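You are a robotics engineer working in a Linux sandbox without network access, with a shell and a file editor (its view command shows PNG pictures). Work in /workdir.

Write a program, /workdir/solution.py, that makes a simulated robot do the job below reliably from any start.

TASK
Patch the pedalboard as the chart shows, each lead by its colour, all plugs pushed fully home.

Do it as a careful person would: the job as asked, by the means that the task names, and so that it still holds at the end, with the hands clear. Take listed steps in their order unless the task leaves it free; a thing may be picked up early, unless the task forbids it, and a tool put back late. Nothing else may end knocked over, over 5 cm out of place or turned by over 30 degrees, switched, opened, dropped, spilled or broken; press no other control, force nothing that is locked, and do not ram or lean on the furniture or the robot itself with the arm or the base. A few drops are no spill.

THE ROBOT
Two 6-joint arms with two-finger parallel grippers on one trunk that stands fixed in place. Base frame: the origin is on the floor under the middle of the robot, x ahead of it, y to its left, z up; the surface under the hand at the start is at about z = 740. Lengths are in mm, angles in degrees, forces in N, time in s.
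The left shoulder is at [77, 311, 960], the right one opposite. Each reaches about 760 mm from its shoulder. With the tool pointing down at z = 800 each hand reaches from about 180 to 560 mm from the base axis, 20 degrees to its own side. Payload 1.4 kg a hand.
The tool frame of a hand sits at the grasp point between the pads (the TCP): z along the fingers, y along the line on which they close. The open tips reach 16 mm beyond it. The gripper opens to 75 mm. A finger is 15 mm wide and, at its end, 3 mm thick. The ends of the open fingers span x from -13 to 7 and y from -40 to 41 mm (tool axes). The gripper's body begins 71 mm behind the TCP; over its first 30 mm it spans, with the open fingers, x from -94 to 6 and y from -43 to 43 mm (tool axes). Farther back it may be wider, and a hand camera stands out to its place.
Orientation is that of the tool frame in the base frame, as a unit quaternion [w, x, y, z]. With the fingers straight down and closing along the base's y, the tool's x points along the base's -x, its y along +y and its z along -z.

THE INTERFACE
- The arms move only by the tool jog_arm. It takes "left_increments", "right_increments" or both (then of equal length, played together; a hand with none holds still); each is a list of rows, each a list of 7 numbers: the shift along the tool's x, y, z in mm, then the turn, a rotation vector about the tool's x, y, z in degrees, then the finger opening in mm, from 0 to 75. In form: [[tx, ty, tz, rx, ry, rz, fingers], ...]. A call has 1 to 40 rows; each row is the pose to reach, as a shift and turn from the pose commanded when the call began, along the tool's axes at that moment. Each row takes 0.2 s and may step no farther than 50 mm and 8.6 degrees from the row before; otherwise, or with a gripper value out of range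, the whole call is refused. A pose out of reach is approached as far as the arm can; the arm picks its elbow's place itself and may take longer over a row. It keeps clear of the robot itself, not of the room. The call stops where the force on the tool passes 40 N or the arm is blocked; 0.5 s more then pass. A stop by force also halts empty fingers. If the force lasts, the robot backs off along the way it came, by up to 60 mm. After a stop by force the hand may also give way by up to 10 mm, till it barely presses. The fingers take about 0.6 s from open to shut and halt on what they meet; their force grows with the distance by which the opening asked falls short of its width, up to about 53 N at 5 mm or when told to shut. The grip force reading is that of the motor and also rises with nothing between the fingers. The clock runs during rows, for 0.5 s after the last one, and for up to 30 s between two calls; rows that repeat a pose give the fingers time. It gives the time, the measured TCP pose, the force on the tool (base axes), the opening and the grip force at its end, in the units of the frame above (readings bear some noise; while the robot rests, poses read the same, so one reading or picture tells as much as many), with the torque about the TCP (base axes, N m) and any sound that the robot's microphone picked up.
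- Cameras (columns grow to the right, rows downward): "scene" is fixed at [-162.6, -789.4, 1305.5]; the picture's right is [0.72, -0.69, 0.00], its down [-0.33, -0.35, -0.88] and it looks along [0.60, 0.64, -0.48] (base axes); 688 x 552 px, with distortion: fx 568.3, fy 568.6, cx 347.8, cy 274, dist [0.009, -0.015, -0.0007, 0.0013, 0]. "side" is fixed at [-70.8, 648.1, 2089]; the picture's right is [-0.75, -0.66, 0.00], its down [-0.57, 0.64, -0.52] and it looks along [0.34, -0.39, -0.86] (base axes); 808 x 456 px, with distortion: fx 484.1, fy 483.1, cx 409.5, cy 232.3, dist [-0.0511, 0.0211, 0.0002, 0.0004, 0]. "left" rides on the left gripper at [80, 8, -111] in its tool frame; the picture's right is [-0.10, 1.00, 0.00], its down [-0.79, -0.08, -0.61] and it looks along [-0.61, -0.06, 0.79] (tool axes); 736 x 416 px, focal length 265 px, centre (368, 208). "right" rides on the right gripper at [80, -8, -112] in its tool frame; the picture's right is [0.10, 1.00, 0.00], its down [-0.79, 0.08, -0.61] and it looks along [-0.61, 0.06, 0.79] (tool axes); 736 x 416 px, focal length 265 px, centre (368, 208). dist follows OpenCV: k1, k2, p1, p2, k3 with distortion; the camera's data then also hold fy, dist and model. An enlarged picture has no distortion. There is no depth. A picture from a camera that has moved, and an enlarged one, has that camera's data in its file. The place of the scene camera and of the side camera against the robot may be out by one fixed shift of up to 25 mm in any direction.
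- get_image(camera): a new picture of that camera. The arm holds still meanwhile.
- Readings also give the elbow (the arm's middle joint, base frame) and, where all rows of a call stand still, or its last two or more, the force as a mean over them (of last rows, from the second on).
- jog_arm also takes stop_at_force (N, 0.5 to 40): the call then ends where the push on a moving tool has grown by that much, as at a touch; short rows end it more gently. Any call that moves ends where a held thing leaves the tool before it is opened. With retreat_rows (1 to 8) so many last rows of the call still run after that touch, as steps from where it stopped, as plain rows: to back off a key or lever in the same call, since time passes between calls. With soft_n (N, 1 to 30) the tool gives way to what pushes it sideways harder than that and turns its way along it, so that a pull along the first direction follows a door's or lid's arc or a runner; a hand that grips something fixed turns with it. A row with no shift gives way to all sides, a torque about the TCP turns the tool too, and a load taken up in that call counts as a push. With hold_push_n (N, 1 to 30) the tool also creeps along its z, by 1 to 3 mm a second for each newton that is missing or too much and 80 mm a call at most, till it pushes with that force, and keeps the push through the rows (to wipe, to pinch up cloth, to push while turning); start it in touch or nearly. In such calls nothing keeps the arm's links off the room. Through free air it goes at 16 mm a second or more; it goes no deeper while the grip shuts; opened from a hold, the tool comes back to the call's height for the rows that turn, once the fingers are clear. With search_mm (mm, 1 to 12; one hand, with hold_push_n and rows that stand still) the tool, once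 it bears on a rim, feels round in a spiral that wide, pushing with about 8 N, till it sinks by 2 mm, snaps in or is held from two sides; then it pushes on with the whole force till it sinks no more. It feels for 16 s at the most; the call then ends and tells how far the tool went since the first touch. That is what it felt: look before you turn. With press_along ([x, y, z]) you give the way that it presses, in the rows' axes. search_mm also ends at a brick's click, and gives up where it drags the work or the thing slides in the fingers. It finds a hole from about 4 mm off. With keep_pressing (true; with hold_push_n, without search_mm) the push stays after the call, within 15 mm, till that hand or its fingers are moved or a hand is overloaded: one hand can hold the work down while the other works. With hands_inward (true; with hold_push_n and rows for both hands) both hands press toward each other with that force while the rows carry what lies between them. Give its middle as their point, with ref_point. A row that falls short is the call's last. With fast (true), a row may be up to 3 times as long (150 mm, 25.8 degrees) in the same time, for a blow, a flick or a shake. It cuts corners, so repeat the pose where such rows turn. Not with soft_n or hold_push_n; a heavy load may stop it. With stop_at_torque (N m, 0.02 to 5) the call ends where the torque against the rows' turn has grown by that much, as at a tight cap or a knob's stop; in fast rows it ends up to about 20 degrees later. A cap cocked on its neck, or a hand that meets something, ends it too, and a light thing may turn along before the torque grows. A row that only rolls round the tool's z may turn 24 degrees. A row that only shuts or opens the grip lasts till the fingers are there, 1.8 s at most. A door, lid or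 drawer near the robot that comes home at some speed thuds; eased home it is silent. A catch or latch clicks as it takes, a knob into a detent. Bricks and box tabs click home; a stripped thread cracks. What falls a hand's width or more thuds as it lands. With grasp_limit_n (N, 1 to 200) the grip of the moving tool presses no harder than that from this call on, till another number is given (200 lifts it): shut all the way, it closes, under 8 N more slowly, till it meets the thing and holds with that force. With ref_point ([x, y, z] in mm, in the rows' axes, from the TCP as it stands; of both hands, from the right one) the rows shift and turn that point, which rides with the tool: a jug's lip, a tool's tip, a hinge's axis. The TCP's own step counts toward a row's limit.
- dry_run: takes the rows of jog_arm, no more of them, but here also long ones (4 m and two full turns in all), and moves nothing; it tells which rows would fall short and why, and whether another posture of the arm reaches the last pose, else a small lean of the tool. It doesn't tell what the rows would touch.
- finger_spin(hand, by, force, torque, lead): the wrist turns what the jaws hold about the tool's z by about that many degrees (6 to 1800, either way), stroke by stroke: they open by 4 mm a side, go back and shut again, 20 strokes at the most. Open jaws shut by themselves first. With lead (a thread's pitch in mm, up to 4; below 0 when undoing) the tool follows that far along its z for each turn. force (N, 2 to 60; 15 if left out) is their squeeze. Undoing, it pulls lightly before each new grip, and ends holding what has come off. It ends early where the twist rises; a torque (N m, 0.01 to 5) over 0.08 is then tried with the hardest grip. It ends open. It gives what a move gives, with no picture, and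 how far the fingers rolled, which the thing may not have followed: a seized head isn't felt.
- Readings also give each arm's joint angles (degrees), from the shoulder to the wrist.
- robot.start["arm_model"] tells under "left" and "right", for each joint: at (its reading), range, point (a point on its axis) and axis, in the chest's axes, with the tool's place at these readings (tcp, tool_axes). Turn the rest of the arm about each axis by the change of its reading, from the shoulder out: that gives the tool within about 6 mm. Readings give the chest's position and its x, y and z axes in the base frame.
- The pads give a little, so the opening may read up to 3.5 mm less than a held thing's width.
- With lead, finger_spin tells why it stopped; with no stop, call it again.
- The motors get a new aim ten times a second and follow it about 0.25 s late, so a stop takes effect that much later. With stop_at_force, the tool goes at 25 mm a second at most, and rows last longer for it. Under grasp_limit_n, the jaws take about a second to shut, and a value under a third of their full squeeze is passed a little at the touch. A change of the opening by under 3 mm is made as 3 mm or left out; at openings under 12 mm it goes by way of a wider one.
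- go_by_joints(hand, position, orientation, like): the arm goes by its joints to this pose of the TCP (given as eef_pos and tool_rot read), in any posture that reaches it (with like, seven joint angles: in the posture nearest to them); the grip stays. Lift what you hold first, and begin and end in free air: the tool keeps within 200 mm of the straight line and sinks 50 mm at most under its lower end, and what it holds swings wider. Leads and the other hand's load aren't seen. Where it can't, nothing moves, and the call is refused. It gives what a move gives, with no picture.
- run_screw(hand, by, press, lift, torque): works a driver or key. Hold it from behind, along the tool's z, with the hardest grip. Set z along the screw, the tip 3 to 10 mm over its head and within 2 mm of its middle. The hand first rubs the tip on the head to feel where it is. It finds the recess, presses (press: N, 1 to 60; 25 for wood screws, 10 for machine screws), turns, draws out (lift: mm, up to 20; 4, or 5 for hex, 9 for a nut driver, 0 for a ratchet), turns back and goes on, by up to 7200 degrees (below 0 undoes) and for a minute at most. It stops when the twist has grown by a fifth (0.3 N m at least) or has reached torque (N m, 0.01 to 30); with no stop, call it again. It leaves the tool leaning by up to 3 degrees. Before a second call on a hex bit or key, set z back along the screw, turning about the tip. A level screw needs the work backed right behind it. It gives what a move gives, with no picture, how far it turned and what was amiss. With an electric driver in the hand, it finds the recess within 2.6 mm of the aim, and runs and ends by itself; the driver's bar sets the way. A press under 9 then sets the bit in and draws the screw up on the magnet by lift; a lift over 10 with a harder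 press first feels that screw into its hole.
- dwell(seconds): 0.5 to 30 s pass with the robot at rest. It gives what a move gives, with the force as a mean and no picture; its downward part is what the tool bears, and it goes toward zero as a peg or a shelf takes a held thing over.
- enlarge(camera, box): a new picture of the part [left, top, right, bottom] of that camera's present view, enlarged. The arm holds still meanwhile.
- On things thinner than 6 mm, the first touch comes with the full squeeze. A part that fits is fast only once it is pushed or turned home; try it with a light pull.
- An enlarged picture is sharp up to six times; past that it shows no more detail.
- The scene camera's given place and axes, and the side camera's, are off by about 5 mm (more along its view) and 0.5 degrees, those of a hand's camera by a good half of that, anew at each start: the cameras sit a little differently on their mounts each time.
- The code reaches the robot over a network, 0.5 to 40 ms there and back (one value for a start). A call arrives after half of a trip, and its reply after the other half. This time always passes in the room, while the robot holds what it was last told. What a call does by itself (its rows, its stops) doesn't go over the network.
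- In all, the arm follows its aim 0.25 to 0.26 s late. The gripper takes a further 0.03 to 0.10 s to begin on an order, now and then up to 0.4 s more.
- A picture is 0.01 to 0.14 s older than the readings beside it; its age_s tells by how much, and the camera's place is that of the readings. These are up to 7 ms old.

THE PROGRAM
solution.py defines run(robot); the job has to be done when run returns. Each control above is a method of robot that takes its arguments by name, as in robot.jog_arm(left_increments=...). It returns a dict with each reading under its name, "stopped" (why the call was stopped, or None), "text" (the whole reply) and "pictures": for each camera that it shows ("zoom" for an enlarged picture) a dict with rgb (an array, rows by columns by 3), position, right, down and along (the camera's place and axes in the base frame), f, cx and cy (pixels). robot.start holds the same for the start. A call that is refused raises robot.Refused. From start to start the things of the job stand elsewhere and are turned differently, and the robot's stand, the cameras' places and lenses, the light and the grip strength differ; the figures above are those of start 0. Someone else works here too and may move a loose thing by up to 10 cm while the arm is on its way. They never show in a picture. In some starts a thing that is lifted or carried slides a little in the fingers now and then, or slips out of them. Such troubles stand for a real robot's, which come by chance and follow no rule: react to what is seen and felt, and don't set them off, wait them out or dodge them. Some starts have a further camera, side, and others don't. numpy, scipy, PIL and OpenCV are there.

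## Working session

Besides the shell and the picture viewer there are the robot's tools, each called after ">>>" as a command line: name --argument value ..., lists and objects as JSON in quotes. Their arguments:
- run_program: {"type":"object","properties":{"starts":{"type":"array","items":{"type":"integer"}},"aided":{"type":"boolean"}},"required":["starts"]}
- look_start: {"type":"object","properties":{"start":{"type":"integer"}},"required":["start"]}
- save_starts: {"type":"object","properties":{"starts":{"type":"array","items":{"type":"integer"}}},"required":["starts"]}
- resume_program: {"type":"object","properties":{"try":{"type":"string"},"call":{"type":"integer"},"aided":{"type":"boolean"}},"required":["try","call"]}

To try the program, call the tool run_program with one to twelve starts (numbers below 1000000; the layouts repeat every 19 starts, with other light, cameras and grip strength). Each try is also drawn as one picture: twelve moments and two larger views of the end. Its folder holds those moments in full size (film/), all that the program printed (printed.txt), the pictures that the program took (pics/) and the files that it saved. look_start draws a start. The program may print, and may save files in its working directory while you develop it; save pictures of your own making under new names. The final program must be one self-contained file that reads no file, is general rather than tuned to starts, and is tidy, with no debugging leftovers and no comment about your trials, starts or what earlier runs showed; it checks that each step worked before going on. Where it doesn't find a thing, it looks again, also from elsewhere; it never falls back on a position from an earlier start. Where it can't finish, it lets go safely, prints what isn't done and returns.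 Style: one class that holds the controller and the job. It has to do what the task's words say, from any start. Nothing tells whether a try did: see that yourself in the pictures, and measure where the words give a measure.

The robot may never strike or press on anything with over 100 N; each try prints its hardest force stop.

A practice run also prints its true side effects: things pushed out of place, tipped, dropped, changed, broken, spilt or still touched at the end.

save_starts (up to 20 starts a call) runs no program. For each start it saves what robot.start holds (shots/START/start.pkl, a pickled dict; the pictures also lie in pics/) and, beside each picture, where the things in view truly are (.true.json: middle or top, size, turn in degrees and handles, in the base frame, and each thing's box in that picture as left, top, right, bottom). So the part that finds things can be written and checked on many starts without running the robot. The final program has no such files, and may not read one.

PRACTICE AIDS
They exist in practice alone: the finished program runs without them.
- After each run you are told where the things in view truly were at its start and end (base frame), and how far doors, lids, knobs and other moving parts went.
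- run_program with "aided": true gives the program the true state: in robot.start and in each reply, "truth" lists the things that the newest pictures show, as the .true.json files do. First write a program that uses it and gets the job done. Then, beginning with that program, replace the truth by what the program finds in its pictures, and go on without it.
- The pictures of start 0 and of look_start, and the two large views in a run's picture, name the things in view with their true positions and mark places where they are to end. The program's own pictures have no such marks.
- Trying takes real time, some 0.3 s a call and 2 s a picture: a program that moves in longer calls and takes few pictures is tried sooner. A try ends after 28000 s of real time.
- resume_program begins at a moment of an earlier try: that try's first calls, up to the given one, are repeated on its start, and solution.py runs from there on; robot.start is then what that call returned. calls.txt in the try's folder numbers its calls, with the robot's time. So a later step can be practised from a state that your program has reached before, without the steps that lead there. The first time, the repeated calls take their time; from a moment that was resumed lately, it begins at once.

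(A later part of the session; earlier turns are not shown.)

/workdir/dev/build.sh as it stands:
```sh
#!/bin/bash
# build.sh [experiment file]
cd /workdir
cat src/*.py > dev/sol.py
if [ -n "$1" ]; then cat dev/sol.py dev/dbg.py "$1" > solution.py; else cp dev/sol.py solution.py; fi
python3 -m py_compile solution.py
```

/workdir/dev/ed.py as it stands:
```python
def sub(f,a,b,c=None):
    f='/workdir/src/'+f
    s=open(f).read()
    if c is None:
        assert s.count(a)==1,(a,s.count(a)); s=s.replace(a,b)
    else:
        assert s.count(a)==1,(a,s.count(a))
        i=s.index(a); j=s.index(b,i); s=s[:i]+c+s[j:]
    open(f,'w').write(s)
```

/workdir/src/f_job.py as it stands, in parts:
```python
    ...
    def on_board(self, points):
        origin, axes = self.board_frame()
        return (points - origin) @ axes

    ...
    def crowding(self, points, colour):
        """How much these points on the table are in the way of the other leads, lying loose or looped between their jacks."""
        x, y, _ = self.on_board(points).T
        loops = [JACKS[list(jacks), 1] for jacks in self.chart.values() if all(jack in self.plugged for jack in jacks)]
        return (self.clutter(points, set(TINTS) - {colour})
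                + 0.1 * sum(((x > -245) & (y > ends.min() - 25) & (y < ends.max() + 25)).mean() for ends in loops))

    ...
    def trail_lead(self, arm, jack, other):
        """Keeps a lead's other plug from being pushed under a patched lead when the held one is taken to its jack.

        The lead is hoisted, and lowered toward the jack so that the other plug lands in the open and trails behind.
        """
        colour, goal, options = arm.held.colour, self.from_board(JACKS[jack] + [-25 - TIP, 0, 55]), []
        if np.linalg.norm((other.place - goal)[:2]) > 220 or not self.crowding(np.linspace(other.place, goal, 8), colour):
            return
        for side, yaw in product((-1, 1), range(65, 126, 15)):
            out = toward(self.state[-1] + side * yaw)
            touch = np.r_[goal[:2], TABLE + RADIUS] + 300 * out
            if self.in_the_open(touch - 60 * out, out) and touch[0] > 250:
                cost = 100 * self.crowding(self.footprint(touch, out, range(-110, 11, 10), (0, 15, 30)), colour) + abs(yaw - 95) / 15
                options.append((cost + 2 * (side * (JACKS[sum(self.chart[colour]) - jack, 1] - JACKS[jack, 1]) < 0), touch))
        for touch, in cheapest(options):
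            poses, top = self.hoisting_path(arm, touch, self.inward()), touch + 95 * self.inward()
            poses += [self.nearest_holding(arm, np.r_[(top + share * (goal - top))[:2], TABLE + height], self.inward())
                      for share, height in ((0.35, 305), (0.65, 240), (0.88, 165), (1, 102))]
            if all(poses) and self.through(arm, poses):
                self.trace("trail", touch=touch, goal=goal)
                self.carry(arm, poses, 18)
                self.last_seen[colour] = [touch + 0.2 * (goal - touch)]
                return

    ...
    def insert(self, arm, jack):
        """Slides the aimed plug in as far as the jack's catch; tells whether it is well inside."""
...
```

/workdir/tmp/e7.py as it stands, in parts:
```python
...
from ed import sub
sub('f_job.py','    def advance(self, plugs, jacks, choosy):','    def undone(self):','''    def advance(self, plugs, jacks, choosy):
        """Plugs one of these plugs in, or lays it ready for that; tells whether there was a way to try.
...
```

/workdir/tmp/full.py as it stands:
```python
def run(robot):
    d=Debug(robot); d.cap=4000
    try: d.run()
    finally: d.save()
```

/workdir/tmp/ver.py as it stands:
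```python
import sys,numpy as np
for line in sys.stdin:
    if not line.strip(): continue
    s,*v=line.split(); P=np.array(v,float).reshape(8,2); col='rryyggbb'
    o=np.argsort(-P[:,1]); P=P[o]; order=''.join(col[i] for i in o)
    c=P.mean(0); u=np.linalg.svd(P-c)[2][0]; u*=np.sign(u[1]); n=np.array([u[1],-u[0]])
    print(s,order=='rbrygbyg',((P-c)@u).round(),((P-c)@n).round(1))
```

>>> run_program --starts '[240,241,242,243,244,245,246,247,248,251,254,257]' --aided true

```text
start 240: the program ran to its end; ended at 1647 s after 1914 calls; force stops 0; side effects: none; picture: runs/073_start240/film.png
truly, at the start (base frame, mm): red pedal lead middle [639.0, 523.0, 743.0]; red patch plug middle [528.0, 514.0, 747.0], turned -74.0 degrees; red patch plug middle [540.0, 473.0, 747.0], turned -74.0 degrees; yellow pedal lead middle [644.0, -513.0, 743.0]; yellow patch plug middle [537.0, -486.0, 747.0], turned -94.0 degrees; yellow patch plug middle [532.0, -528.0, 747.0], turned -93.0 degrees; green pedal lead middle [630.0, -597.0, 743.0]; green patch plug middle [519.0, -581.0, 747.0], turned -87.0 degrees; green patch plug middle [524.0, -622.0, 747.0], turned -87.0 degrees; blue pedal lead middle [570.0, 436.0, 743.0]; blue patch plug middle [461.0, 419.0, 747.0], turned -70.0 degrees; blue patch plug middle [475.0, 379.0, 747.0], turned -70.0 degrees; pedalboard middle [497.0, -107.0, 789.0], turned -79.0 degrees; patching work board middle [482.0, -110.0, 751.0], turned -79.0 degrees
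truly, at the end (base frame, mm): red pedal lead middle [322.0, -25.0, 765.0]; red patch plug middle [434.0, -50.0, 787.0], turned 102.0 degrees; red patch plug middle [413.0, 47.0, 787.0], turned 102.0 degrees; yellow pedal lead middle [357.0, -185.0, 773.0]; yellow patch plug middle [474.0, -246.0, 787.0], turned 101.0 degrees; yellow patch plug middle [442.0, -89.0, 787.0], turned 102.0 degrees; green pedal lead middle [366.0, -235.0, 773.0]; green patch plug middle [483.0, -285.0, 787.0], turned 102.0 degrees; green patch plug middle [454.0, -148.0, 787.0], turned 102.0 degrees; blue pedal lead middle [353.0, -106.0, 768.0]; blue patch plug middle [421.0, 8.0, 787.0], turned 104.0 degrees; blue patch plug middle [462.0, -187.0, 787.0], turned 102.0 degrees
truly, parts that move: teal box right side turns from 90 (shut) to 0 (open) degrees: 0 at the start, 0 to 0 on the way, 0 at the end; teal box right back ear turns from 90 (shut) to 0 (open) degrees: 0 at the start, 0 to 0 on the way, 0 at the end; teal box right lid wing turns from 90 (shut) to 0 (open) degrees: 0 at the start, 0 to 0 on the way, 0 at the end
All four leads are patched and their plugs are home.

start 241: the program ran to its end; ended at 2092 s after 2406 calls; force stops 0; side effects: none; picture: runs/073_start241/film.png
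truly, at the start (base frame, mm): red pedal lead middle [388.0, 526.0, 743.0]; red patch plug middle [280.0, 501.0, 747.0], turned -66.0 degrees; red patch plug middle [296.0, 463.0, 747.0], turned -66.0 degrees; yellow pedal lead middle [516.0, -444.0, 743.0]; yellow patch plug middle [404.0, -447.0, 747.0], turned -78.0 degrees; yellow patch plug middle [413.0, -488.0, 747.0], turned -78.0 degrees; green pedal lead middle [469.0, -560.0, 743.0]; green patch plug middle [359.0, -546.0, 747.0], turned -87.0 degrees; green patch plug middle [362.0, -588.0, 747.0], turned -87.0 degrees; blue pedal lead middle [601.0, 413.0, 743.0]; blue patch plug middle [498.0, 455.0, 747.0], turned -102.0 degrees; blue patch plug middle [490.0, 414.0, 747.0], turned -102.0 degrees; pedalboard middle [478.0, 54.0, 789.0], turned -80.0 degrees; patching work board middle [464.0, 52.0, 751.0], turned -80.0 degrees
truly, at the end (base frame, mm): red pedal lead middle [311.0, 145.0, 765.0]; red patch plug middle [421.0, 116.0, 787.0], turned 99.0 degrees; red patch plug middle [405.0, 214.0, 787.0], turned 100.0 degrees; yellow pedal lead middle [365.0, -20.0, 775.0]; yellow patch plug middle [453.0, -82.0, 787.0], turned -81.0 degrees; yellow patch plug middle [428.0, 76.0, 787.0], turned -80.0 degrees; green pedal lead middle [351.0, -55.0, 775.0]; green patch plug middle [437.0, 17.0, 787.0], turned 99.0 degrees; green patch plug middle [460.0, -121.0, 787.0], turned 99.0 degrees; blue pedal lead middle [337.0, 69.0, 763.0]; blue patch plug middle [444.0, -22.0, 787.0], turned 99.0 degrees; blue patch plug middle [412.0, 175.0, 787.0], turned 100.0 degrees
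truly, parts that move: teal box right side turns from 90 (shut) to 0 (open) degrees: 0 at the start, 0 to 0 on the way, 0 at the end; teal box right front ear turns from 90 (shut) to 0 (open) degrees: -0 at the start, -0 to -0 on the way, -0 at the end; teal box right back ear turns from 90 (shut) to 0 (open) degrees: 0 at the start, 0 to 0 on the way, 0 at the end; teal box right lid wing turns from 90 (shut) to 0 (open) degrees: 0 at the start, 0 to 0 on the way, 0 at the end
All four leads are patched and their plugs are home.

start 242: the program ran to its end; ended at 1527 s after 1742 calls; force stops 0; side effects: none; picture: runs/073_start242/film.png
truly, at the start (base frame, mm): red pedal lead middle [547.0, 594.0, 743.0]; red patch plug middle [437.0, 606.0, 747.0], turned -85.0 degrees; red patch plug middle [440.0, 564.0, 747.0], turned -85.0 degrees; yellow pedal lead middle [653.0, -281.0, 743.0]; yellow patch plug middle [544.0, -305.0, 747.0], turned -67.0 degrees; yellow patch plug middle [561.0, -343.0, 747.0], turned -67.0 degrees; green pedal lead middle [492.0, -426.0, 743.0]; green patch plug middle [394.0, -479.0, 747.0], turned -50.0 degrees; green patch plug middle [421.0, -512.0, 747.0], turned -51.0 degrees; blue pedal lead middle [536.0, 495.0, 743.0]; blue patch plug middle [425.0, 500.0, 747.0], turned -81.0 degrees; blue patch plug middle [431.0, 458.0, 747.0], turned -81.0 degrees; pedalboard middle [517.0, 47.0, 789.0], turned -88.0 degrees; patching work board middle [502.0, 47.0, 751.0], turned -88.0 degrees
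truly, at the end (base frame, mm): red pedal lead middle [359.0, 160.0, 765.0]; red patch plug middle [465.0, 116.0, 787.0], turned 92.0 degrees; red patch plug middle [461.0, 215.0, 787.0], turned 92.0 degrees; yellow pedal lead middle [370.0, -10.0, 765.0]; yellow patch plug middle [473.0, -84.0, 787.0], turned 92.0 degrees; yellow patch plug middle [467.0, 75.0, 787.0], turned 93.0 degrees; green pedal lead middle [369.0, -56.0, 767.0]; green patch plug middle [474.0, -124.0, 787.0], turned 92.0 degrees; green patch plug middle [469.0, 15.0, 787.0], turned 93.0 degrees; blue pedal lead middle [375.0, 71.0, 764.0]; blue patch plug middle [470.0, -24.0, 787.0], turned 91.0 degrees; blue patch plug middle [463.0, 175.0, 787.0], turned 93.0 degrees
truly, parts that move: teal box right side turns from 90 (shut) to 0 (open) degrees: 0 at the start, 0 to 0 on the way, 0 at the end; teal box right back ear turns from 90 (shut) to 0 (open) degrees: 0 at the start, 0 to 0 on the way, 0 at the end; teal box right front ear turns from 90 (shut) to 0 (open) degrees: -0 at the start, -0 to -0 on the way, -0 at the end
All four leads are patched and their plugs are home.

start 243: the program ran to its end; ended at 1722 s after 1948 calls; force stops 0; side effects: none; picture: runs/073_start243/film.png
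truly, at the start (base frame, mm): red pedal lead middle [629.0, 436.0, 743.0]; red patch plug middle [520.0, 459.0, 747.0], turned -91.0 degrees; red patch plug middle [519.0, 417.0, 747.0], turned -91.0 degrees; yellow pedal lead middle [671.0, -521.0, 743.0]; yellow patch plug middle [560.0, -528.0, 747.0], turned -75.0 degrees; yellow patch plug middle [571.0, -569.0, 747.0], turned -75.0 degrees; green pedal lead middle [469.0, -640.0, 743.0]; green patch plug middle [383.0, -570.0, 747.0], turned -118.0 degrees; green patch plug middle [363.0, -607.0, 747.0], turned -119.0 degrees; blue pedal lead middle [480.0, 301.0, 743.0]; blue patch plug middle [394.0, 371.0, 747.0], turned -119.0 degrees; blue patch plug middle [374.0, 335.0, 747.0], turned -119.0 degrees; pedalboard middle [516.0, -152.0, 789.0], turned -87.0 degrees; patching work board middle [501.0, -153.0, 751.0], turned -87.0 degrees
truly, at the end (base frame, mm): red pedal lead middle [356.0, -43.0, 765.0]; red patch plug middle [462.0, -85.0, 787.0], turned 93.0 degrees; red patch plug middle [457.0, 15.0, 787.0], turned 93.0 degrees; yellow pedal lead middle [369.0, -208.0, 764.0]; yellow patch plug middle [473.0, -284.0, 787.0], turned 93.0 degrees; yellow patch plug middle [464.0, -125.0, 787.0], turned 94.0 degrees; green pedal lead middle [369.0, -258.0, 766.0]; green patch plug middle [475.0, -324.0, 787.0], turned 93.0 degrees; green patch plug middle [468.0, -185.0, 787.0], turned 93.0 degrees; blue pedal lead middle [418.0, -128.0, 775.0]; blue patch plug middle [470.0, -224.0, 787.0], turned -87.0 degrees; blue patch plug middle [459.0, -25.0, 787.0], turned 93.0 degrees
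All four leads are patched and their plugs are home.

start 244: the program ran to its end; ended at 1785 s after 2090 calls; force stops 0; side effects: none; picture: runs/073_start244/film.png
truly, at the start (base frame, mm): red pedal lead middle [526.0, 573.0, 743.0]; red patch plug middle [415.0, 563.0, 747.0], turned -74.0 degrees; red patch plug middle [427.0, 522.0, 747.0], turned -74.0 degrees; yellow pedal lead middle [406.0, -552.0, 749.0]; yellow patch plug middle [323.0, -479.0, 747.0], turned -121.0 degrees; yellow patch plug middle [302.0, -515.0, 747.0], turned -121.0 degrees; green pedal lead middle [539.0, -515.0, 743.0]; green patch plug middle [431.0, -537.0, 747.0], turned -68.0 degrees; green patch plug middle [446.0, -576.0, 747.0], turned -68.0 degrees; blue pedal lead middle [519.0, 494.0, 743.0]; blue patch plug middle [411.0, 469.0, 747.0], turned -66.0 degrees; blue patch plug middle [428.0, 430.0, 747.0], turned -66.0 degrees
truly, at the end (base frame, mm): red pedal lead middle [255.0, 72.0, 771.0]; red patch plug middle [366.0, 36.0, 787.0], turned 96.0 degrees; red patch plug middle [355.0, 135.0, 787.0], turned 97.0 degrees; yellow pedal lead middle [281.0, -93.0, 764.0]; yellow patch plug middle [389.0, -162.0, 787.0], turned 96.0 degrees; yellow patch plug middle [371.0, -4.0, 787.0], turned 97.0 degrees; green pedal lead middle [284.0, -142.0, 766.0]; green patch plug middle [393.0, -202.0, 787.0], turned 96.0 degrees; green patch plug middle [377.0, -63.0, 787.0], turned 97.0 degrees; blue pedal lead middle [297.0, -11.0, 770.0]; blue patch plug middle [359.0, 95.0, 787.0], turned 97.0 degrees; blue patch plug middle [382.0, -103.0, 787.0], turned 96.0 degrees
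truly, parts that move: teal box left front ear turns from 90 (shut) to 0 (open) degrees: -0 at the start, -0 to -0 on the way, -0 at the end; teal box right front ear turns from 90 (shut) to 0 (open) degrees: -0 at the start, -0 to -0 on the way, -0 at the end; teal box inner wall turns from 90 (shut) to 0 (open) degrees: 0 at the start, 0 to 0 on the way, 0 at the end; teal box wall top turns from 90 (shut) to 0 (open) degrees: -0 at the start, -0 to -0 on the way, -0 at the end; teal box front wall turns from 90 (shut) to 0 (open) degrees: -0 at the start, -0 to -0 on the way, -0 at the end; teal box right side turns from 90 (shut) to 0 (open) degrees: 0 at the start, 0 to 0 on the way, 0 at the end; teal box right back ear turns from 90 (shut) to 0 (open) degrees: 0 at the start, 0 to 0 on the way, 0 at the end
All four leads are patched and their plugs are home.

start 245: the program ran to its end; ended at 1636 s after 1936 calls; force stops 0; side effects: none; picture: runs/073_start245/film.png
truly, at the start (base frame, mm): red pedal lead middle [409.0, 488.0, 744.0]; red patch plug middle [318.0, 502.0, 747.0], turned -113.0 degrees; red patch plug middle [302.0, 463.0, 747.0], turned -113.0 degrees; yellow pedal lead middle [427.0, -462.0, 743.0]; yellow patch plug middle [317.0, -447.0, 747.0], turned -87.0 degrees; yellow patch plug middle [319.0, -488.0, 747.0], turned -87.0 degrees; green pedal lead middle [494.0, -571.0, 743.0]; green patch plug middle [387.0, -543.0, 747.0], turned -94.0 degrees; green patch plug middle [384.0, -585.0, 747.0], turned -94.0 degrees; blue pedal lead middle [574.0, 488.0, 743.0]; blue patch plug middle [464.0, 486.0, 748.0], turned -78.0 degrees; blue patch plug middle [472.0, 445.0, 747.0], turned -78.0 degrees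; pedalboard middle [459.0, 11.0, 789.0], turned -85.0 degrees; patching work board middle [444.0, 10.0, 751.0], turned -85.0 degrees
truly, at the end (base frame, mm): red pedal lead middle [305.0, 89.0, 771.0]; red patch plug middle [404.0, 76.0, 787.0], turned 95.0 degrees; red patch plug middle [395.0, 175.0, 787.0], turned 96.0 degrees; yellow pedal lead middle [316.0, -51.0, 765.0]; yellow patch plug middle [423.0, -123.0, 787.0], turned 95.0 degrees; yellow patch plug middle [408.0, 36.0, 787.0], turned 96.0 degrees; green pedal lead middle [318.0, -100.0, 768.0]; green patch plug middle [426.0, -163.0, 787.0], turned 95.0 degrees; green patch plug middle [413.0, -24.0, 787.0], turned 96.0 degrees; blue pedal lead middle [317.0, 28.0, 763.0]; blue patch plug middle [417.0, -63.0, 787.0], turned 95.0 degrees; blue patch plug middle [399.0, 136.0, 787.0], turned 96.0 degrees
truly, parts that move: teal box front wall turns from 90 (shut) to 0 (open) degrees: -0 at the start, -0 to -0 on the way, -0 at the end; teal box right front ear turns from 90 (shut) to 0 (open) degrees: -0 at the start, -0 to -0 on the way, -0 at the end; teal box right side turns from 90 (shut) to 0 (open) degrees: 0 at the start, 0 to 0 on the way, 0 at the end
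All four leads are patched and their plugs are home.

start 246: the program ran to its end; ended at 1497 s after 1797 calls; force stops 0; side effects: none; picture: runs/073_start246/film.png
truly, at the start (base frame, mm): red pedal lead middle [426.0, 575.0, 743.0]; red patch plug middle [315.0, 565.0, 747.0], turned -74.0 degrees; red patch plug middle [327.0, 524.0, 747.0], turned -74.0 degrees; yellow pedal lead middle [398.0, -450.0, 743.0]; yellow patch plug middle [287.0, -442.0, 747.0], turned -83.0 degrees; yellow patch plug middle [292.0, -484.0, 747.0], turned -83.0 degrees; green pedal lead middle [507.0, -591.0, 743.0]; green patch plug middle [408.0, -540.0, 747.0], turned -106.0 degrees; green patch plug middle [396.0, -581.0, 747.0], turned -106.0 degrees; blue pedal lead middle [581.0, 477.0, 743.0]; blue patch plug middle [485.0, 423.0, 747.0], turned -50.0 degrees; blue patch plug middle [511.0, 391.0, 747.0], turned -50.0 degrees; pedalboard middle [438.0, -47.0, 789.0], turned -84.0 degrees; patching work board middle [423.0, -49.0, 751.0], turned -84.0 degrees
truly, at the end (base frame, mm): red pedal lead middle [271.0, 54.0, 765.0]; red patch plug middle [380.0, 17.0, 787.0], turned 96.0 degrees; red patch plug middle [369.0, 116.0, 787.0], turned 96.0 degrees; yellow pedal lead middle [293.0, -111.0, 764.0]; yellow patch plug middle [401.0, -182.0, 787.0], turned 96.0 degrees; yellow patch plug middle [384.0, -23.0, 787.0], turned 97.0 degrees; green pedal lead middle [296.0, -160.0, 765.0]; green patch plug middle [405.0, -222.0, 787.0], turned 96.0 degrees; green patch plug middle [390.0, -83.0, 787.0], turned 96.0 degrees; blue pedal lead middle [293.0, -28.0, 763.0]; blue patch plug middle [394.0, -122.0, 787.0], turned 95.0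 degrees; blue patch plug middle [374.0, 76.0, 787.0], turned 96.0 degrees
truly, parts that move: teal box right side turns from 90 (shut) to 0 (open) degrees: 0 at the start, 0 to 0 on the way, 0 at the end; teal box right back ear turns from 90 (shut) to 0 (open) degrees: 0 at the start, 0 to 0 on the way, 0 at the end; teal box right lid wing turns from 90 (shut) to 0 (open) degrees: 0 at the start, 0 to 0 on the way, 0 at the end
All four leads are patched and their plugs are home.

start 247: the program ran to its end; ended at 1507 s after 1756 calls; force stops 0; side effects: none; picture: runs/073_start247/film.png
truly, at the start (base frame, mm): red pedal lead middle [406.0, 579.0, 749.0]; red patch plug middle [305.0, 590.0, 749.0], turned 77.0 degrees; red patch plug middle [299.0, 556.0, 747.0], turned 107.0 degrees; yellow pedal lead middle [434.0, -488.0, 743.0]; yellow patch plug middle [333.0, -442.0, 747.0], turned -104.0 degrees; yellow patch plug middle [323.0, -482.0, 747.0], turned -104.0 degrees; green pedal lead middle [519.0, -590.0, 743.0]; green patch plug middle [419.0, -541.0, 747.0], turned -105.0 degrees; green patch plug middle [408.0, -582.0, 747.0], turned -105.0 degrees; blue pedal lead middle [416.0, 491.0, 743.0]; blue patch plug middle [311.0, 454.0, 747.0], turned -60.0 degrees; blue patch plug middle [332.0, 418.0, 747.0], turned -60.0 degrees
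truly, at the end (base frame, mm): red pedal lead middle [305.0, 92.0, 773.0]; red patch plug middle [405.0, 53.0, 787.0], turned -85.0 degrees; red patch plug middle [396.0, 152.0, 787.0], turned -85.0 degrees; yellow pedal lead middle [315.0, -74.0, 766.0]; yellow patch plug middle [422.0, -146.0, 787.0], turned 94.0 degrees; yellow patch plug middle [408.0, 12.0, 787.0], turned 96.0 degrees; green pedal lead middle [317.0, -123.0, 767.0]; green patch plug middle [425.0, -186.0, 787.0], turned 95.0 degrees; green patch plug middle [413.0, -47.0, 787.0], turned 95.0 degrees; blue pedal lead middle [315.0, 4.0, 766.0]; blue patch plug middle [417.0, -87.0, 787.0], turned 94.0 degrees; blue patch plug middle [400.0, 112.0, 787.0], turned 96.0 degrees
truly, parts that move: teal box wall top turns from 90 (shut) to 0 (open) degrees: -0 at the start, -0 to -0 on the way, -0 at the end; teal box inner wall turns from 90 (shut) to 0 (open) degrees: 0 at the start, 0 to 0 on the way, 0 at the end; teal box front wall turns from 90 (shut) to 0 (open) degrees: -0 at the start, -0 to -0 on the way, -0 at the end; teal box right front ear turns from 90 (shut) to 0 (open) degrees: -0 at the start, -0 to -0 on the way, -0 at the end; teal box right side turns from 90 (shut) to 0 (open) degrees: 0 at the start, 0 to 0 on the way, 0 at the end
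All four leads are patched and their plugs are home.

start 248: the program ran to its end; ended at 1861 s after 2119 calls; force stops 0; side effects: none; picture: runs/073_start248/film.png
truly, at the start (base frame, mm): red pedal lead middle [572.0, 430.0, 745.0]; red patch plug middle [464.0, 465.0, 747.0], turned -98.0 degrees; red patch plug middle [463.0, 422.0, 747.0], turned -98.0 degrees; yellow pedal lead middle [592.0, -513.0, 744.0]; yellow patch plug middle [481.0, -527.0, 747.0], turned -72.0 degrees; yellow patch plug middle [494.0, -568.0, 747.0], turned -72.0 degrees; green pedal lead middle [468.0, -517.0, 743.0]; green patch plug middle [361.0, -545.0, 747.0], turned -65.0 degrees; green patch plug middle [379.0, -583.0, 747.0], turned -65.0 degrees; blue pedal lead middle [566.0, 368.0, 746.0]; blue patch plug middle [459.0, 355.0, 747.0], turned -71.0 degrees; blue patch plug middle [467.0, 312.0, 747.0], turned -69.0 degrees
truly, at the end (base frame, mm): red pedal lead middle [374.0, 56.0, 773.0]; red patch plug middle [471.0, 13.0, 787.0], turned -87.0 degrees; red patch plug middle [467.0, 113.0, 787.0], turned -87.0 degrees; yellow pedal lead middle [375.0, -110.0, 773.0]; yellow patch plug middle [473.0, -27.0, 787.0], turned -87.0 degrees; yellow patch plug middle [479.0, -186.0, 787.0], turned -88.0 degrees; green pedal lead middle [374.0, -156.0, 772.0]; green patch plug middle [481.0, -226.0, 787.0], turned 92.0 degrees; green patch plug middle [475.0, -87.0, 787.0], turned 93.0 degrees; blue pedal lead middle [382.0, -31.0, 767.0]; blue patch plug middle [469.0, 73.0, 787.0], turned -87.0 degrees; blue patch plug middle [477.0, -126.0, 787.0], turned -88.0 degrees
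truly, parts that move: teal box left front ear turns from 90 (shut) to 0 (open) degrees: -0 at the start, -0 to -0 on the way, -0 at the end; teal box front wall turns from 90 (shut) to 0 (open) degrees: -0 at the start, -0 to -0 on the way, -0 at the end; teal box right side turns from 90 (shut) to 0 (open) degrees: 0 at the start, 0 to 0 on the way, 0 at the end; teal box wall top turns from 90 (shut) to 0 (open) degrees: -0 at the start, -0 to -0 on the way, -0 at the end; teal box inner wall turns from 90 (shut) to 0 (open) degrees: 0 at the start, 0 to 0 on the way, 0 at the end; teal box right front ear turns from 90 (shut) to 0 (open) degrees: -0 at the start, -0 to -0 on the way, -0 at the end
All four leads are patched and their plugs are home.

start 251: the program ran to its end; ended at 2124 s after 2492 calls; force stops 0; side effects: none; picture: runs/073_start251/film.png
truly, at the start (base frame, mm): red pedal lead middle [510.0, 527.0, 743.0]; red patch plug middle [400.0, 544.0, 747.0], turned -88.0 degrees; red patch plug middle [402.0, 502.0, 747.0], turned -88.0 degrees; yellow pedal lead middle [537.0, -414.0, 743.0]; yellow patch plug middle [428.0, -434.0, 747.0], turned -69.0 degrees; yellow patch plug middle [443.0, -473.0, 747.0], turned -69.0 degrees; green pedal lead middle [617.0, -590.0, 743.0]; green patch plug middle [519.0, -536.0, 747.0], turned -108.0 degrees; green patch plug middle [507.0, -576.0, 747.0], turned -108.0 degrees; blue pedal lead middle [631.0, 428.0, 743.0]; blue patch plug middle [526.0, 463.0, 747.0], turned -98.0 degrees; blue patch plug middle [520.0, 422.0, 747.0], turned -98.0 degrees
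truly, at the end (base frame, mm): red pedal lead middle [423.0, 111.0, 770.0]; red patch plug middle [527.0, 132.0, 787.0], turned 75.0 degrees; red patch plug middle [501.0, 35.0, 787.0], turned 76.0 degrees; yellow pedal lead middle [374.0, -55.0, 765.0]; yellow patch plug middle [449.0, -157.0, 787.0], turned 75.0 degrees; yellow patch plug middle [491.0, -3.0, 787.0], turned 75.0 degrees; green pedal lead middle [359.0, -97.0, 770.0]; green patch plug middle [439.0, -196.0, 787.0], turned 75.0 degrees; green patch plug middle [475.0, -61.0, 787.0], turned 75.0 degrees; blue pedal lead middle [403.0, 17.0, 767.0]; blue patch plug middle [516.0, 93.0, 787.0], turned -105.0 degrees; blue patch plug middle [465.0, -100.0, 787.0], turned -105.0 degrees
All four leads are patched and their plugs are home.

start 254: the program ran to its end; ended at 2054 s after 2363 calls; force stops 0; side effects: none; picture: runs/073_start254/film.png
truly, at the start (base frame, mm): red pedal lead middle [643.0, 625.0, 743.0]; red patch plug middle [538.0, 661.0, 747.0], turned -99.0 degrees; red patch plug middle [532.0, 620.0, 747.0], turned -99.0 degrees; yellow pedal lead middle [679.0, -311.0, 743.0]; yellow patch plug middle [574.0, -275.0, 747.0], turned -98.0 degrees; yellow patch plug middle [568.0, -317.0, 747.0], turned -98.0 degrees; green pedal lead middle [553.0, -369.0, 743.0]; green patch plug middle [442.0, -366.0, 747.0], turned -81.0 degrees; green patch plug middle [449.0, -408.0, 747.0], turned -81.0 degrees; blue pedal lead middle [557.0, 576.0, 743.0]; blue patch plug middle [446.0, 592.0, 747.0], turned -81.0 degrees; blue patch plug middle [452.0, 550.0, 747.0], turned -81.0 degrees
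truly, at the end (base frame, mm): red pedal lead middle [389.0, 279.0, 771.0]; red patch plug middle [483.0, 209.0, 787.0], turned 78.0 degrees; red patch plug middle [503.0, 308.0, 787.0], turned 78.0 degrees; yellow pedal lead middle [362.0, 112.0, 764.0]; yellow patch plug middle [443.0, 14.0, 787.0], turned 78.0 degrees; yellow patch plug middle [475.0, 170.0, 787.0], turned 79.0 degrees; green pedal lead middle [363.0, 65.0, 775.0]; green patch plug middle [463.0, 111.0, 787.0], turned 79.0 degrees; green patch plug middle [436.0, -25.0, 787.0], turned 78.0 degrees; blue pedal lead middle [385.0, 190.0, 764.0]; blue patch plug middle [455.0, 72.0, 787.0], turned 78.0 degrees; blue patch plug middle [495.0, 268.0, 787.0], turned 79.0 degrees
truly, parts that move: teal box inner wall turns from 90 (shut) to 0 (open) degrees: 0 at the start, 0 to 0 on the way, 0 at the end
All four leads are patched and their plugs are home.

start 257: the program ran to its end; ended at 1766 s after 2117 calls; force stops 0; side effects: none; picture: runs/073_start257/film.png
truly, at the start (base frame, mm): red pedal lead middle [390.0, 301.0, 743.0]; red patch plug middle [290.0, 350.0, 747.0], turned -105.0 degrees; red patch plug middle [279.0, 309.0, 747.0], turned -105.0 degrees; yellow pedal lead middle [400.0, -595.0, 752.0]; yellow patch plug middle [309.0, -532.0, 747.0], turned -115.0 degrees; yellow patch plug middle [292.0, -570.0, 747.0], turned -115.0 degrees; green pedal lead middle [487.0, -566.0, 743.0]; green patch plug middle [378.0, -589.0, 747.0], turned -68.0 degrees; green patch plug middle [394.0, -627.0, 747.0], turned -68.0 degrees; blue pedal lead middle [597.0, 310.0, 743.0]; blue patch plug middle [505.0, 373.0, 747.0], turned -113.0 degrees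; blue patch plug middle [488.0, 334.0, 747.0], turned -113.0 degrees; pedalboard middle [451.0, -112.0, 789.0], turned -86.0 degrees; patching work board middle [436.0, -113.0, 751.0], turned -86.0 degrees
truly, at the end (base frame, mm): red pedal lead middle [288.0, -4.0, 765.0]; red patch plug middle [395.0, -46.0, 787.0], turned 94.0 degrees; red patch plug middle [388.0, 54.0, 787.0], turned 94.0 degrees; yellow pedal lead middle [302.0, -172.0, 771.0]; yellow patch plug middle [408.0, -245.0, 787.0], turned 93.0 degrees; yellow patch plug middle [398.0, -86.0, 787.0], turned 94.0 degrees; green pedal lead middle [303.0, -219.0, 770.0]; green patch plug middle [411.0, -285.0, 787.0], turned 93.0 degrees; green patch plug middle [401.0, -146.0, 787.0], turned 94.0 degrees; blue pedal lead middle [312.0, -98.0, 767.0]; blue patch plug middle [404.0, -185.0, 787.0], turned 93.0 degrees; blue patch plug middle [391.0, 14.0, 787.0], turned -86.0 degrees; pedalboard middle [458.0, -112.0, 789.0], turned -86.0 degrees
All four leads are patched and their plugs are home.
```

```bash
cd /workdir && python3 tmp/ver.py <<'E'
240 434 -50 413 47 474 -246 442 -89 483 -285 454 -148 421 8 462 -187
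241 421 116 405 214 453 -82 428 76 437 17 460 -121 444 -22 412 175
242 465 116 461 215 473 -84 467 75 474 -124 469 15 470 -24 463 175
243 462 -85 457 15 473 -284 464 -125 475 -324 468 -185 470 -224 459 -25
244 366 36 355 135 389 -162 371 -4 393 -202 377 -63 359 95 382 -103
245 404 76 395 175 423 -123 408 36 426 -163 413 -24 417 -63 399 136
246 380 17 369 116 401 -182 384 -23 405 -222 390 -83 394 -122 374 76
247 405 53 396 152 422 -146 408 12 425 -186 413 -47 417 -87 400 112
248 471 13 467 113 473 -27 479 -186 481 -226 475 -87 469 73 477 -126
251 527 132 501 35 449 -157 491 -3 439 -196 475 -61 516 93 465 -100
254 483 209 503 308 443 14 475 170 463 111 436 -25 455 72 495 268
257 395 -46 388 54 408 -245 398 -86 411 -285 401 -146 404 -185 391 14
E
python3 - <<'E'
import glob,re,collections,numpy as np
for f in sorted(glob.glob('runs/073_*/log.txt')):
    last={}; ph=0; B=[]; tug=0
    for l in open(f):
        m=re.match(r'\[(\d+)\] inspect jack=(\d) gap=(\S+) share=(\S+)',l)
        if m and float(m[4])>.35: last[int(m[2])]=float(m[3])
        ph+='SNAP push_home' in l; tug+='] tug ' in l
        m=re.search(r'TRUE \(\[(\S+), (\S+), \S+\], (\S+),',l)
        if m: B.append([float(v) for v in m.groups()])
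    print(f.split('/')[1],[last.get(j) for j in range(8)],'re-push',ph,'tugs',tug,'board moved',np.subtract(B[-1],B[0]))
E
```

```text
240 True [ 169.  130.   70.   30.  -30.  -70. -130. -170.] [-0.2 -0.3  0.5  0.3  0.  -0.2 -0.5  0.3]
241 True [ 170.  130.   70.   30.  -30.  -70. -130. -170.] [-0.3  0.4 -0.2  0.3 -0.3  0.3 -0.4  0.2]
242 True [ 170.  130.   71.   30.  -31.  -70. -130. -170.] [-0.3  0.2 -0.1  0.4  0.1 -0.4  0.3 -0.2]
243 True [ 170.  130.   70.   30.  -30.  -69. -130. -170.] [ 0.2  0.  -0.2 -0.4  0.4  0.2  0.  -0.2]
244 True [ 170.  129.   70.   30.  -30.  -70. -129. -170.] [ 0.2 -0.3 -0.1  0.4 -0.4  0.1  0.3 -0.2]
245 True [ 169.  130.   70.   30.  -30.  -70. -130. -170.] [-0.1  0.3 -0.2  0.1 -0.4  0.   0.5 -0.2]
246 True [ 170.  130.   70.   30.  -30.  -69. -130. -170.] [-0.4  0.4  0.2  0.  -0.3 -0.4  0.3  0.1]
247 True [ 170.  130.   70.   29.  -30.  -70. -129. -169.] [-0.3  0.3  0.3 -0.3 -0.3  0.3  0.2 -0.2]
248 True [ 170.  130.   70.   30.  -30.  -69. -129. -170.] [-0.1  0.2 -0.2  0.2 -0.2  0.2 -0.2  0.1]
251 True [ 170.  129.   70.   30.  -30.  -70. -129. -170.] [ 0.1 -0.4  0.1  0.3 -0.1  0.3 -0.4  0.1]
254 True [ 171.  130.   70.   30.  -30.  -70. -130. -169.] [-0.   0.1  0.1 -0.  -0.1 -0.2 -0.4  0.5]
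257 True [ 170.  130.   70.   30.  -30.  -70. -130. -170.] [-0.2  0.1  0.1  0.5 -0.5 -0.1 -0.1  0.2]
073_start240 [-0.56, -0.4, -0.56, -0.55, -0.81, -0.39, -0.45, -0.45] re-push 3 tugs 0 board moved [9. 0. 1.]
073_start241 [-0.5, -0.38, -0.54, -0.28, -0.65, -0.55, -0.61, -0.5] re-push 3 tugs 1 board moved [13.  2. -1.]
073_start242 [-0.3, -0.56, -0.46, -0.34, -0.6, -0.57, -0.29, -0.37] re-push 1 tugs 0 board moved [10.  1.  0.]
073_start243 [-0.53, -0.24, -0.88, -0.45, -0.53, -0.4, -0.32, -0.41] re-push 1 tugs 0 board moved [9. 0. 0.]
073_start244 [-0.23, -0.4, -0.54, -0.33, -0.74, -0.9, -0.26, -0.13] re-push 4 tugs 0 board moved [11.  0.  0.]
073_start245 [-0.4, -0.48, -0.4, -0.35, -0.54, -0.28, -0.25, -0.38] re-push 1 tugs 0 board moved [10.  1.  0.]
073_start246 [-0.44, -0.43, -0.53, -0.32, -0.64, -0.54, -0.21, 0.11] re-push 2 tugs 0 board moved [8. 0. 0.]
073_start247 [-0.64, -0.6, -0.5, -0.23, -0.57, -0.54, -0.39, -0.44] re-push 2 tugs 0 board moved [9. 1. 0.]
073_start248 [-0.44, -0.5, -0.56, -0.41, -0.85, -0.43, -0.31, -0.55] re-push 0 tugs 0 board moved [8. 1. 0.]
073_start251 [-0.57, -0.3, -0.35, -0.42, -0.64, -0.24, -0.48, -0.52] re-push 0 tugs 2 board moved [10. -2.  0.]
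073_start254 [-0.5, -0.53, -0.47, -0.32, -0.61, -0.56, -0.45, -0.35] re-push 6 tugs 0 board moved [14. -1.  1.]
073_start257 [-0.91, -0.56, -0.53, -0.39, -0.82, -0.71, -0.44, -0.59] re-push 1 tugs 0 board moved [7. 0. 0.]
```

```bash
cd /workdir && cp -r src keep/src_v5b && python3 tmp/sum.py '073_start2[45][41]' | cut -c1-330
```

```text
== 073_start241 guess 
   56:L-b n2 pick-w13 lay 
   178:L-b n2 plan(l,24,j5) pick+w13 243:HELD aaa eee aaa eee Dl j5=12 375:PH5 j5=13 Dr 27! 29 j5=1 j5=-0 
   449:L-b n1 TUG w3.1 guess 
   532:L-b n1 plan(l,24,j1) 
   559:L-b n1 plan(l,30,j1) pick+w13 aa eee Dl 29 688:STOP 31 692:STOP 32 696:STOP 33 700:STOP 34 j1=10 712:PH1 j1=11 Dl 32 768:STOP 33 772:STOP 34 j1=4 784:PH1 j1=5 Dl 21! 23 j1=1 j1=-0 
   850:L-y n2 pick-w13 lay 
   971:L-y n2 pick-w13 lay 
   1094:L-y n2 pick-w13 lay 
   1206:L-y n2 plan(r,24,j3) pick+w13 aaa eee Dr 25! 27 j3=-0 
   1346:L-y n1 plan(r,24,j6) pick+w13 aaa eee Dr 23! 25 j6=0 
   1484:L-g n2 pick-w13 lay 
   1601:L-g n2 pick-w13 lay 
   1715:L-g n2 plan(r,24,j4) pick+w13 aaa eee Dr 23! 25 j4=-1 
   1856:L-g n1 plan(r,24,j7) pick+w13 aa eee Dr 23! 1975:STOP 25 j7=-0 
   1990:L-r n2 pick-w13 lay 
   2097:L-r n2 plan(l,24,j2) pick+w13 aa eee Dl 27! 29 j2=-0 
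   2227:L-r n1 plan(l,24,j0) pick+w13 aa eee Dl 27 2341:STOP 29 2345:STOP 31 2349:STOP 32! 2353:STOP 33 j0=-0 j0=-0 j1=-0 j2=-1 j3=-0 j4=-1 j5=-1 j6=-1 j7=-0
== 073_start244 guess 
   56:L-b n2 pick-w13 lay 
   162:L-b n2 pick-w13 lay 
   272:L-b n2 plan(l,18,j5) pick+w13 aa eee Dl j5=13 411:PH5 j5=13 Dr 31! 461:STOP 32 j5=1 j5=-0 
   485:L-b noway noway n1 plan(r,18,j1) pick+w13 aaa eee Dr j1=12 611:PH1 j1=12 Dl 23! 25 j1=-1 
   686:L-y n2 pick-w13 lay 
   809:L-y n2 plan(r,18,j3) pick+w13 aa eee Dr 23! 25 j3=-0 
   949:L-y n1 pick-w13 stage 
   1004:L-y n1 plan(r,24,j6) pick+w13 aaaa eee Dr 23! 25 j6=-0 
   1158:L-g n2 x pick-w13 lay 
   1275:L-g n2 plan(r,24,j4) pick+w13 aa eee Dr 23! 25 j4=-0 
   1418:L-g n1 plan(r,24,j7) pick+w13 aa eee Dr 23! 25 j7=-0 
   1553:L-r n2 pick-w13 lay 
   1666:L-r n2 plan(l,18,j2) pick+w13 aa eee Dl 29! 31 j2=-0 
   1806:L-r n1 plan(r,18,j0) pick+w13 aa eee Dr j0=12 1909:PH0 j0=12 Dl 32 1966:STOP 33 1970:STOP 34 j0=10 1985:PH0 j0=10 Dl 25! 27 j0=-0 j0=-0 j1=-0 j2=-1 j3=-0 j4=-1 j5=-1 j6=-0 j7=-0
== 073_start251 guess 
   66:L-b n2 pick-w13 lay 
   185:L-b n2 pick-w13 lay 
   308:L-b n2 pick-w13 lay 
   418:L-b n2 pick-w13 lay 
   539:L-b n2 plan(r,24,j5) pick+w13 aaaa eee Dr 25! 27 j5=0 
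   706:L-b n1 TUG w3.1 guess 
   780:L-b n1 plan(l,18,j1) 
   791:L-b n0 TUG w3.1 guess 
   925:L-b n1 plan(l,24,j1) pick+w13 aaaa eee Dl 23 1066:STOP 25 1070:STOP 27 1074:STOP 29 1078:STOP 31! 1082:STOP 32 j1=-0 
   1097:L-y n2 pick-w13 lay 
   1206:L-y n2 plan(r,24,j3) pick+w13 aa eee Dr 27! 29 j3=-0 
   1344:L-y n1 plan(r,24,j6) pick+w13 aa eee Dr 27! 29 j6=-0 
   1479:L-g n2 x pick-w13 lay 
   1588:L-g n2 plan(r,24,j4) pick+w13 aa eee Dr 23! 25 j4=-0 
   1731:L-g n1 plan(r,30,j7) x pick+w13 aa eee Dr 27! 29 j7=-0 
   1861:L-r n2 pick-w13 lay 
   1982:L-r n2 pick-w13 lay 
   2090:L-r n2 plan(l,24,j0) pick+w13 TRAIL aaaa eee Dl 23 2283:STOP 25 2287:STOP 27 2291:STOP 29! 2295:STOP 31 j0=0 
   2307:L-r n1 plan(l,24,j2) pick+w13 aaa eee Dl 25! 2439:STOP 27 j2=-0 j0=-1 j1=-0 j2=-0 j3=-0 j4=-1 j5=-0 j6=-0 j7=-1
== 073_start254 guess 
   58:L-b n2 pick-w13 lay 
   174:L-b n2 plan(l,24,j5) pick+w13 aa eee Dl j5=15 306:PH5 j5=16 Dr 34 j5=11 387:PH5 j5=11 Dl 33 450:STOP 34 j5=3 j5=2 474:PH5 j5=2 Dr 21! 23 j5=0 j5=-0 
   551:L-b n1 plan(l,24,j1) pick+w13 aa eee Dl 23! 662:STOP 25 j1=-1 
   677:L-y n2 pick-w13 lay 
   800:L-y n2 plan(l,24,j3) pick+w13 aaa eee Dl 23! 936:STOP 25 j3=-1 
   951:L-y n1 plan(l,24,j6) pick+w13 aa eee Dl j6=13 1053:PH6 j6=14 Dr 31! 32 j6=1 j6=-0 
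   1125:L-g n2 x pick-w13 lay 
   1246:L-g n2 pick-w13 lay 
   1366:L-g n2 plan(r,30,j4) pick+w13 aa eee Dr j4=13 1473:PH4 j4=14 Dr 34! j4=1 j4=-0 
   1556:L-g n1 plan(l,24,j7) pick+w13 aa eee Dl j7=12 1666:PH7 j7=13 Dr 32! 33 j7=1 j7=-0 
   1752:L-r n2 x 
   1787:L-r n2 x pick-w13 stage stage 
   1863:L-r n2 pick+w13 lay 
   2032:L-r n2 plan(l,24,j2) pick+w13 aaaa eee Dl 23! 2167:STOP 25 j2=-0 
   2182:L-r n1 plan(l,24,j0) pick+w13 aa eee Dl 23! 25 j0=-0 j0=-0 j1=-1 j2=-0 j3=-0 j4=-1 j5=-1 j6=-0 j7=-0
```

```bash
cd /workdir && grep -n "SNAP\|tug \|plan \|lay \|located\|picked" runs/068_start182/log.txt | cut -c1-170 | sed -n 76,92p; grep -c "\] trail" runs/0[4-7]*/log.txt | grep -v ":0" | tr '\n' ' '; python3 - <<'E'
import glob,re,numpy as np
rows=[]
for f in sorted(glob.glob('runs/0[4-7]*/log.txt')):
    if f.split('/')[1][:3] not in ('042','048','050','059','068','073'): continue
    L=open(f).read().split('\n'); B=None; last=None
    for i,l in enumerate(L):
        m=re.search(r'TRUE \(\[(\S+), (\S+), \S+\], (\S+),',l)
        if m and B is None: B=[float(v) for v in m.groups()]
    for i,l in enumerate(L):
        m=re.match(r'\[(\d+)\] located colour=(\w+) plugs=(.*) over',l)
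        if m: last=(m[2],[np.array(re.findall(r'-?\d+\.',p),float) for p in re.findall(r'array\(\[(.*?)\]\)',m[3])])
        m=re.match(r"\[(\d+)\] SNAP plug_in .*'jack': (\d)",l)
        if m and last and len(last[1])==2:
            a=np.radians(B[2]+90); inw=np.array([np.cos(a),np.sin(a)])
            bx=[round((p[:2]-B[:2])@inw) for p in last[1]]
            # rounds needed for the second plug
            n=0
            for k in L[i:]:
                mm=re.match(r"\[\d+\] SNAP locate \{'colour': '(\w+)'",k)
                if mm:
                    if mm[1]!=last[0]: break
                    n+=1
            rows.append((max(bx),min(p[0] for p in last[1]),n,f.split('/')[1],m[1],last[0],any('] trail' in k for k in L[i-3:i])))
print(len(rows))
for lo,hi in ((-300,-50),(-50,20),(20,60),(60,100),(100,400)):
    r=[x[2] for x in rows if lo<=x[0]<hi]; print('deepest plug',lo,hi,len(r),'rounds>2:',sum(v>2 for v in r),'>4:',sum(v>4 for v in r))
print([x for x in rows if x[0]>=100 or x[1]<240])
print('trailed',[(x[2],x[3]) for x in rows if x[6]])
E
```

```text
888:[1966] SNAP locate {'colour': 'green'}
894:[1973] located colour=green plugs=[(array([ 463., -301.,  750.]), -157), (array([ 522., -192.,  749.]), 100)] over=set()
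906:[1995] picked w=12.8 F=[ 0.4 -0.5  1.9] place=[ 0.54  0.   12.16] way=[ 0.94  0.   -0.34] sense=-1 lean=20 pinned=False
907:[2001] lay touch=[ 440.   -512.52  747.07] way=75.0
908:[2078] SNAP locate {'colour': 'green'}
914:[2085] located colour=green plugs=[(array([ 523., -189.,  750.]), 84), (array([ 626., -328.,  748.]), -20)] over=set()
915:[2086] plan hand=right colour=green lean=18 jack=4
927:[2111] picked w=12.7 F=[0.8 0.4 2.3] place=[-3.54  0.   13.6 ] way=[-0.95 -0.    0.3 ] sense=1 lean=18 pinned=False
928:[2116] SNAP plug_in {'hand': 'right', 'jack': 4}
955:[2191] SNAP drive_home {'hand': 'right', 'jack': 4}
986:[2239] SNAP locate {'colour': 'green'}
1017:[2276] located colour=green plugs=[(array([ 393., -204.,  754.]), -80)] over=set()
1019:[2280] SNAP locate {'colour': 'red'}
1027:[2298] located colour=red plugs=[(array([298., 501., 749.]), -149), (array([275., 536., 753.]), -149)] over=set()
1039:[2324] picked w=12.9 F=[-0.9 -0.7  1.5] place=[-1.37  0.    9.52] way=[ 0.99 -0.   -0.16] sense=-1 lean=10 pinned=False
1040:[2330] lay touch=[365.   567.43 747.07] way=-105.0
1041:[2397] SNAP locate {'colour': 'red'}
runs/047_start63/log.txt:1 runs/048_start78/log.txt:1 runs/048_start82/log.txt:1 runs/050_start99/log.txt:1 runs/068_start172/log.txt:1 runs/068_start175/log.txt:1 runs/068_start178/log.txt:1 runs/073_start251/log.txt:1 215
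deepest plug -300 -50 133 rounds>2: 6 >4: 2
deepest plug -50 20 58 rounds>2: 3 >4: 1
deepest plug 20 60 15 rounds>2: 0 >4: 0
deepest plug 60 100 0 rounds>2: 0 >4: 0
deepest plug 100 400 9 rounds>2: 0 >4: 0
[(258, np.float64(521.0), 1, '042_start49', '875', 'yellow', False), (238, np.float64(526.0), 2, '042_start49', '1417', 'green', False), (245, np.float64(522.0), 1, '042_start54', '305', 'blue', False), (203, np.float64(521.0), 1, '048_start68', '862', 'yellow', False), (243, np.float64(524.0), 1, '050_start92', '318', 'blue', False), (248, np.float64(524.0), 1, '059_start130', '316', 'blue', False), (-152, np.float64(198.0), 5, '068_start182', '1287', 'yellow', False), (244, np.float64(523.0), 1, '068_start182', '2116', 'green', False), (178, np.float64(527.0), 2, '068_start187', '320', 'blue', False), (247, np.float64(522.0), 1, '073_start244', '306', 'blue', False)]
trailed [(1, '048_start78'), (1, '048_start82'), (1, '050_start99'), (1, '068_start172'), (1, '068_start175'), (1, '068_start178'), (1, '073_start251')]
```

```bash
cd /workdir && python3 - <<'E'
import sys; sys.path.insert(0,'dev')
from ed import sub
sub('f_job.py','''        """Keeps a lead's other plug from being pushed under a patched lead when the held one is taken to its jack.
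''','''        """Keeps a lead's other plug from ending under a patched lead, on the board or by the stand as the held one goes to its jack.
''')
sub('f_job.py','''        if np.linalg.norm((other.place - goal)[:2]) > 220 or not self.crowding(np.linspace(other.place, goal, 8), colour):
            return
''','''        pushed_under = np.linalg.norm((other.place - goal)[:2]) < 220 and self.crowding(np.linspace(other.place, goal, 8), colour)
        if not (pushed_under or self.on_board(other.place)[0] > 100 or other.place[0] < 235):
            return
''')
E
bash dev/build.sh tmp/full.py
```

```text
(no output)
```

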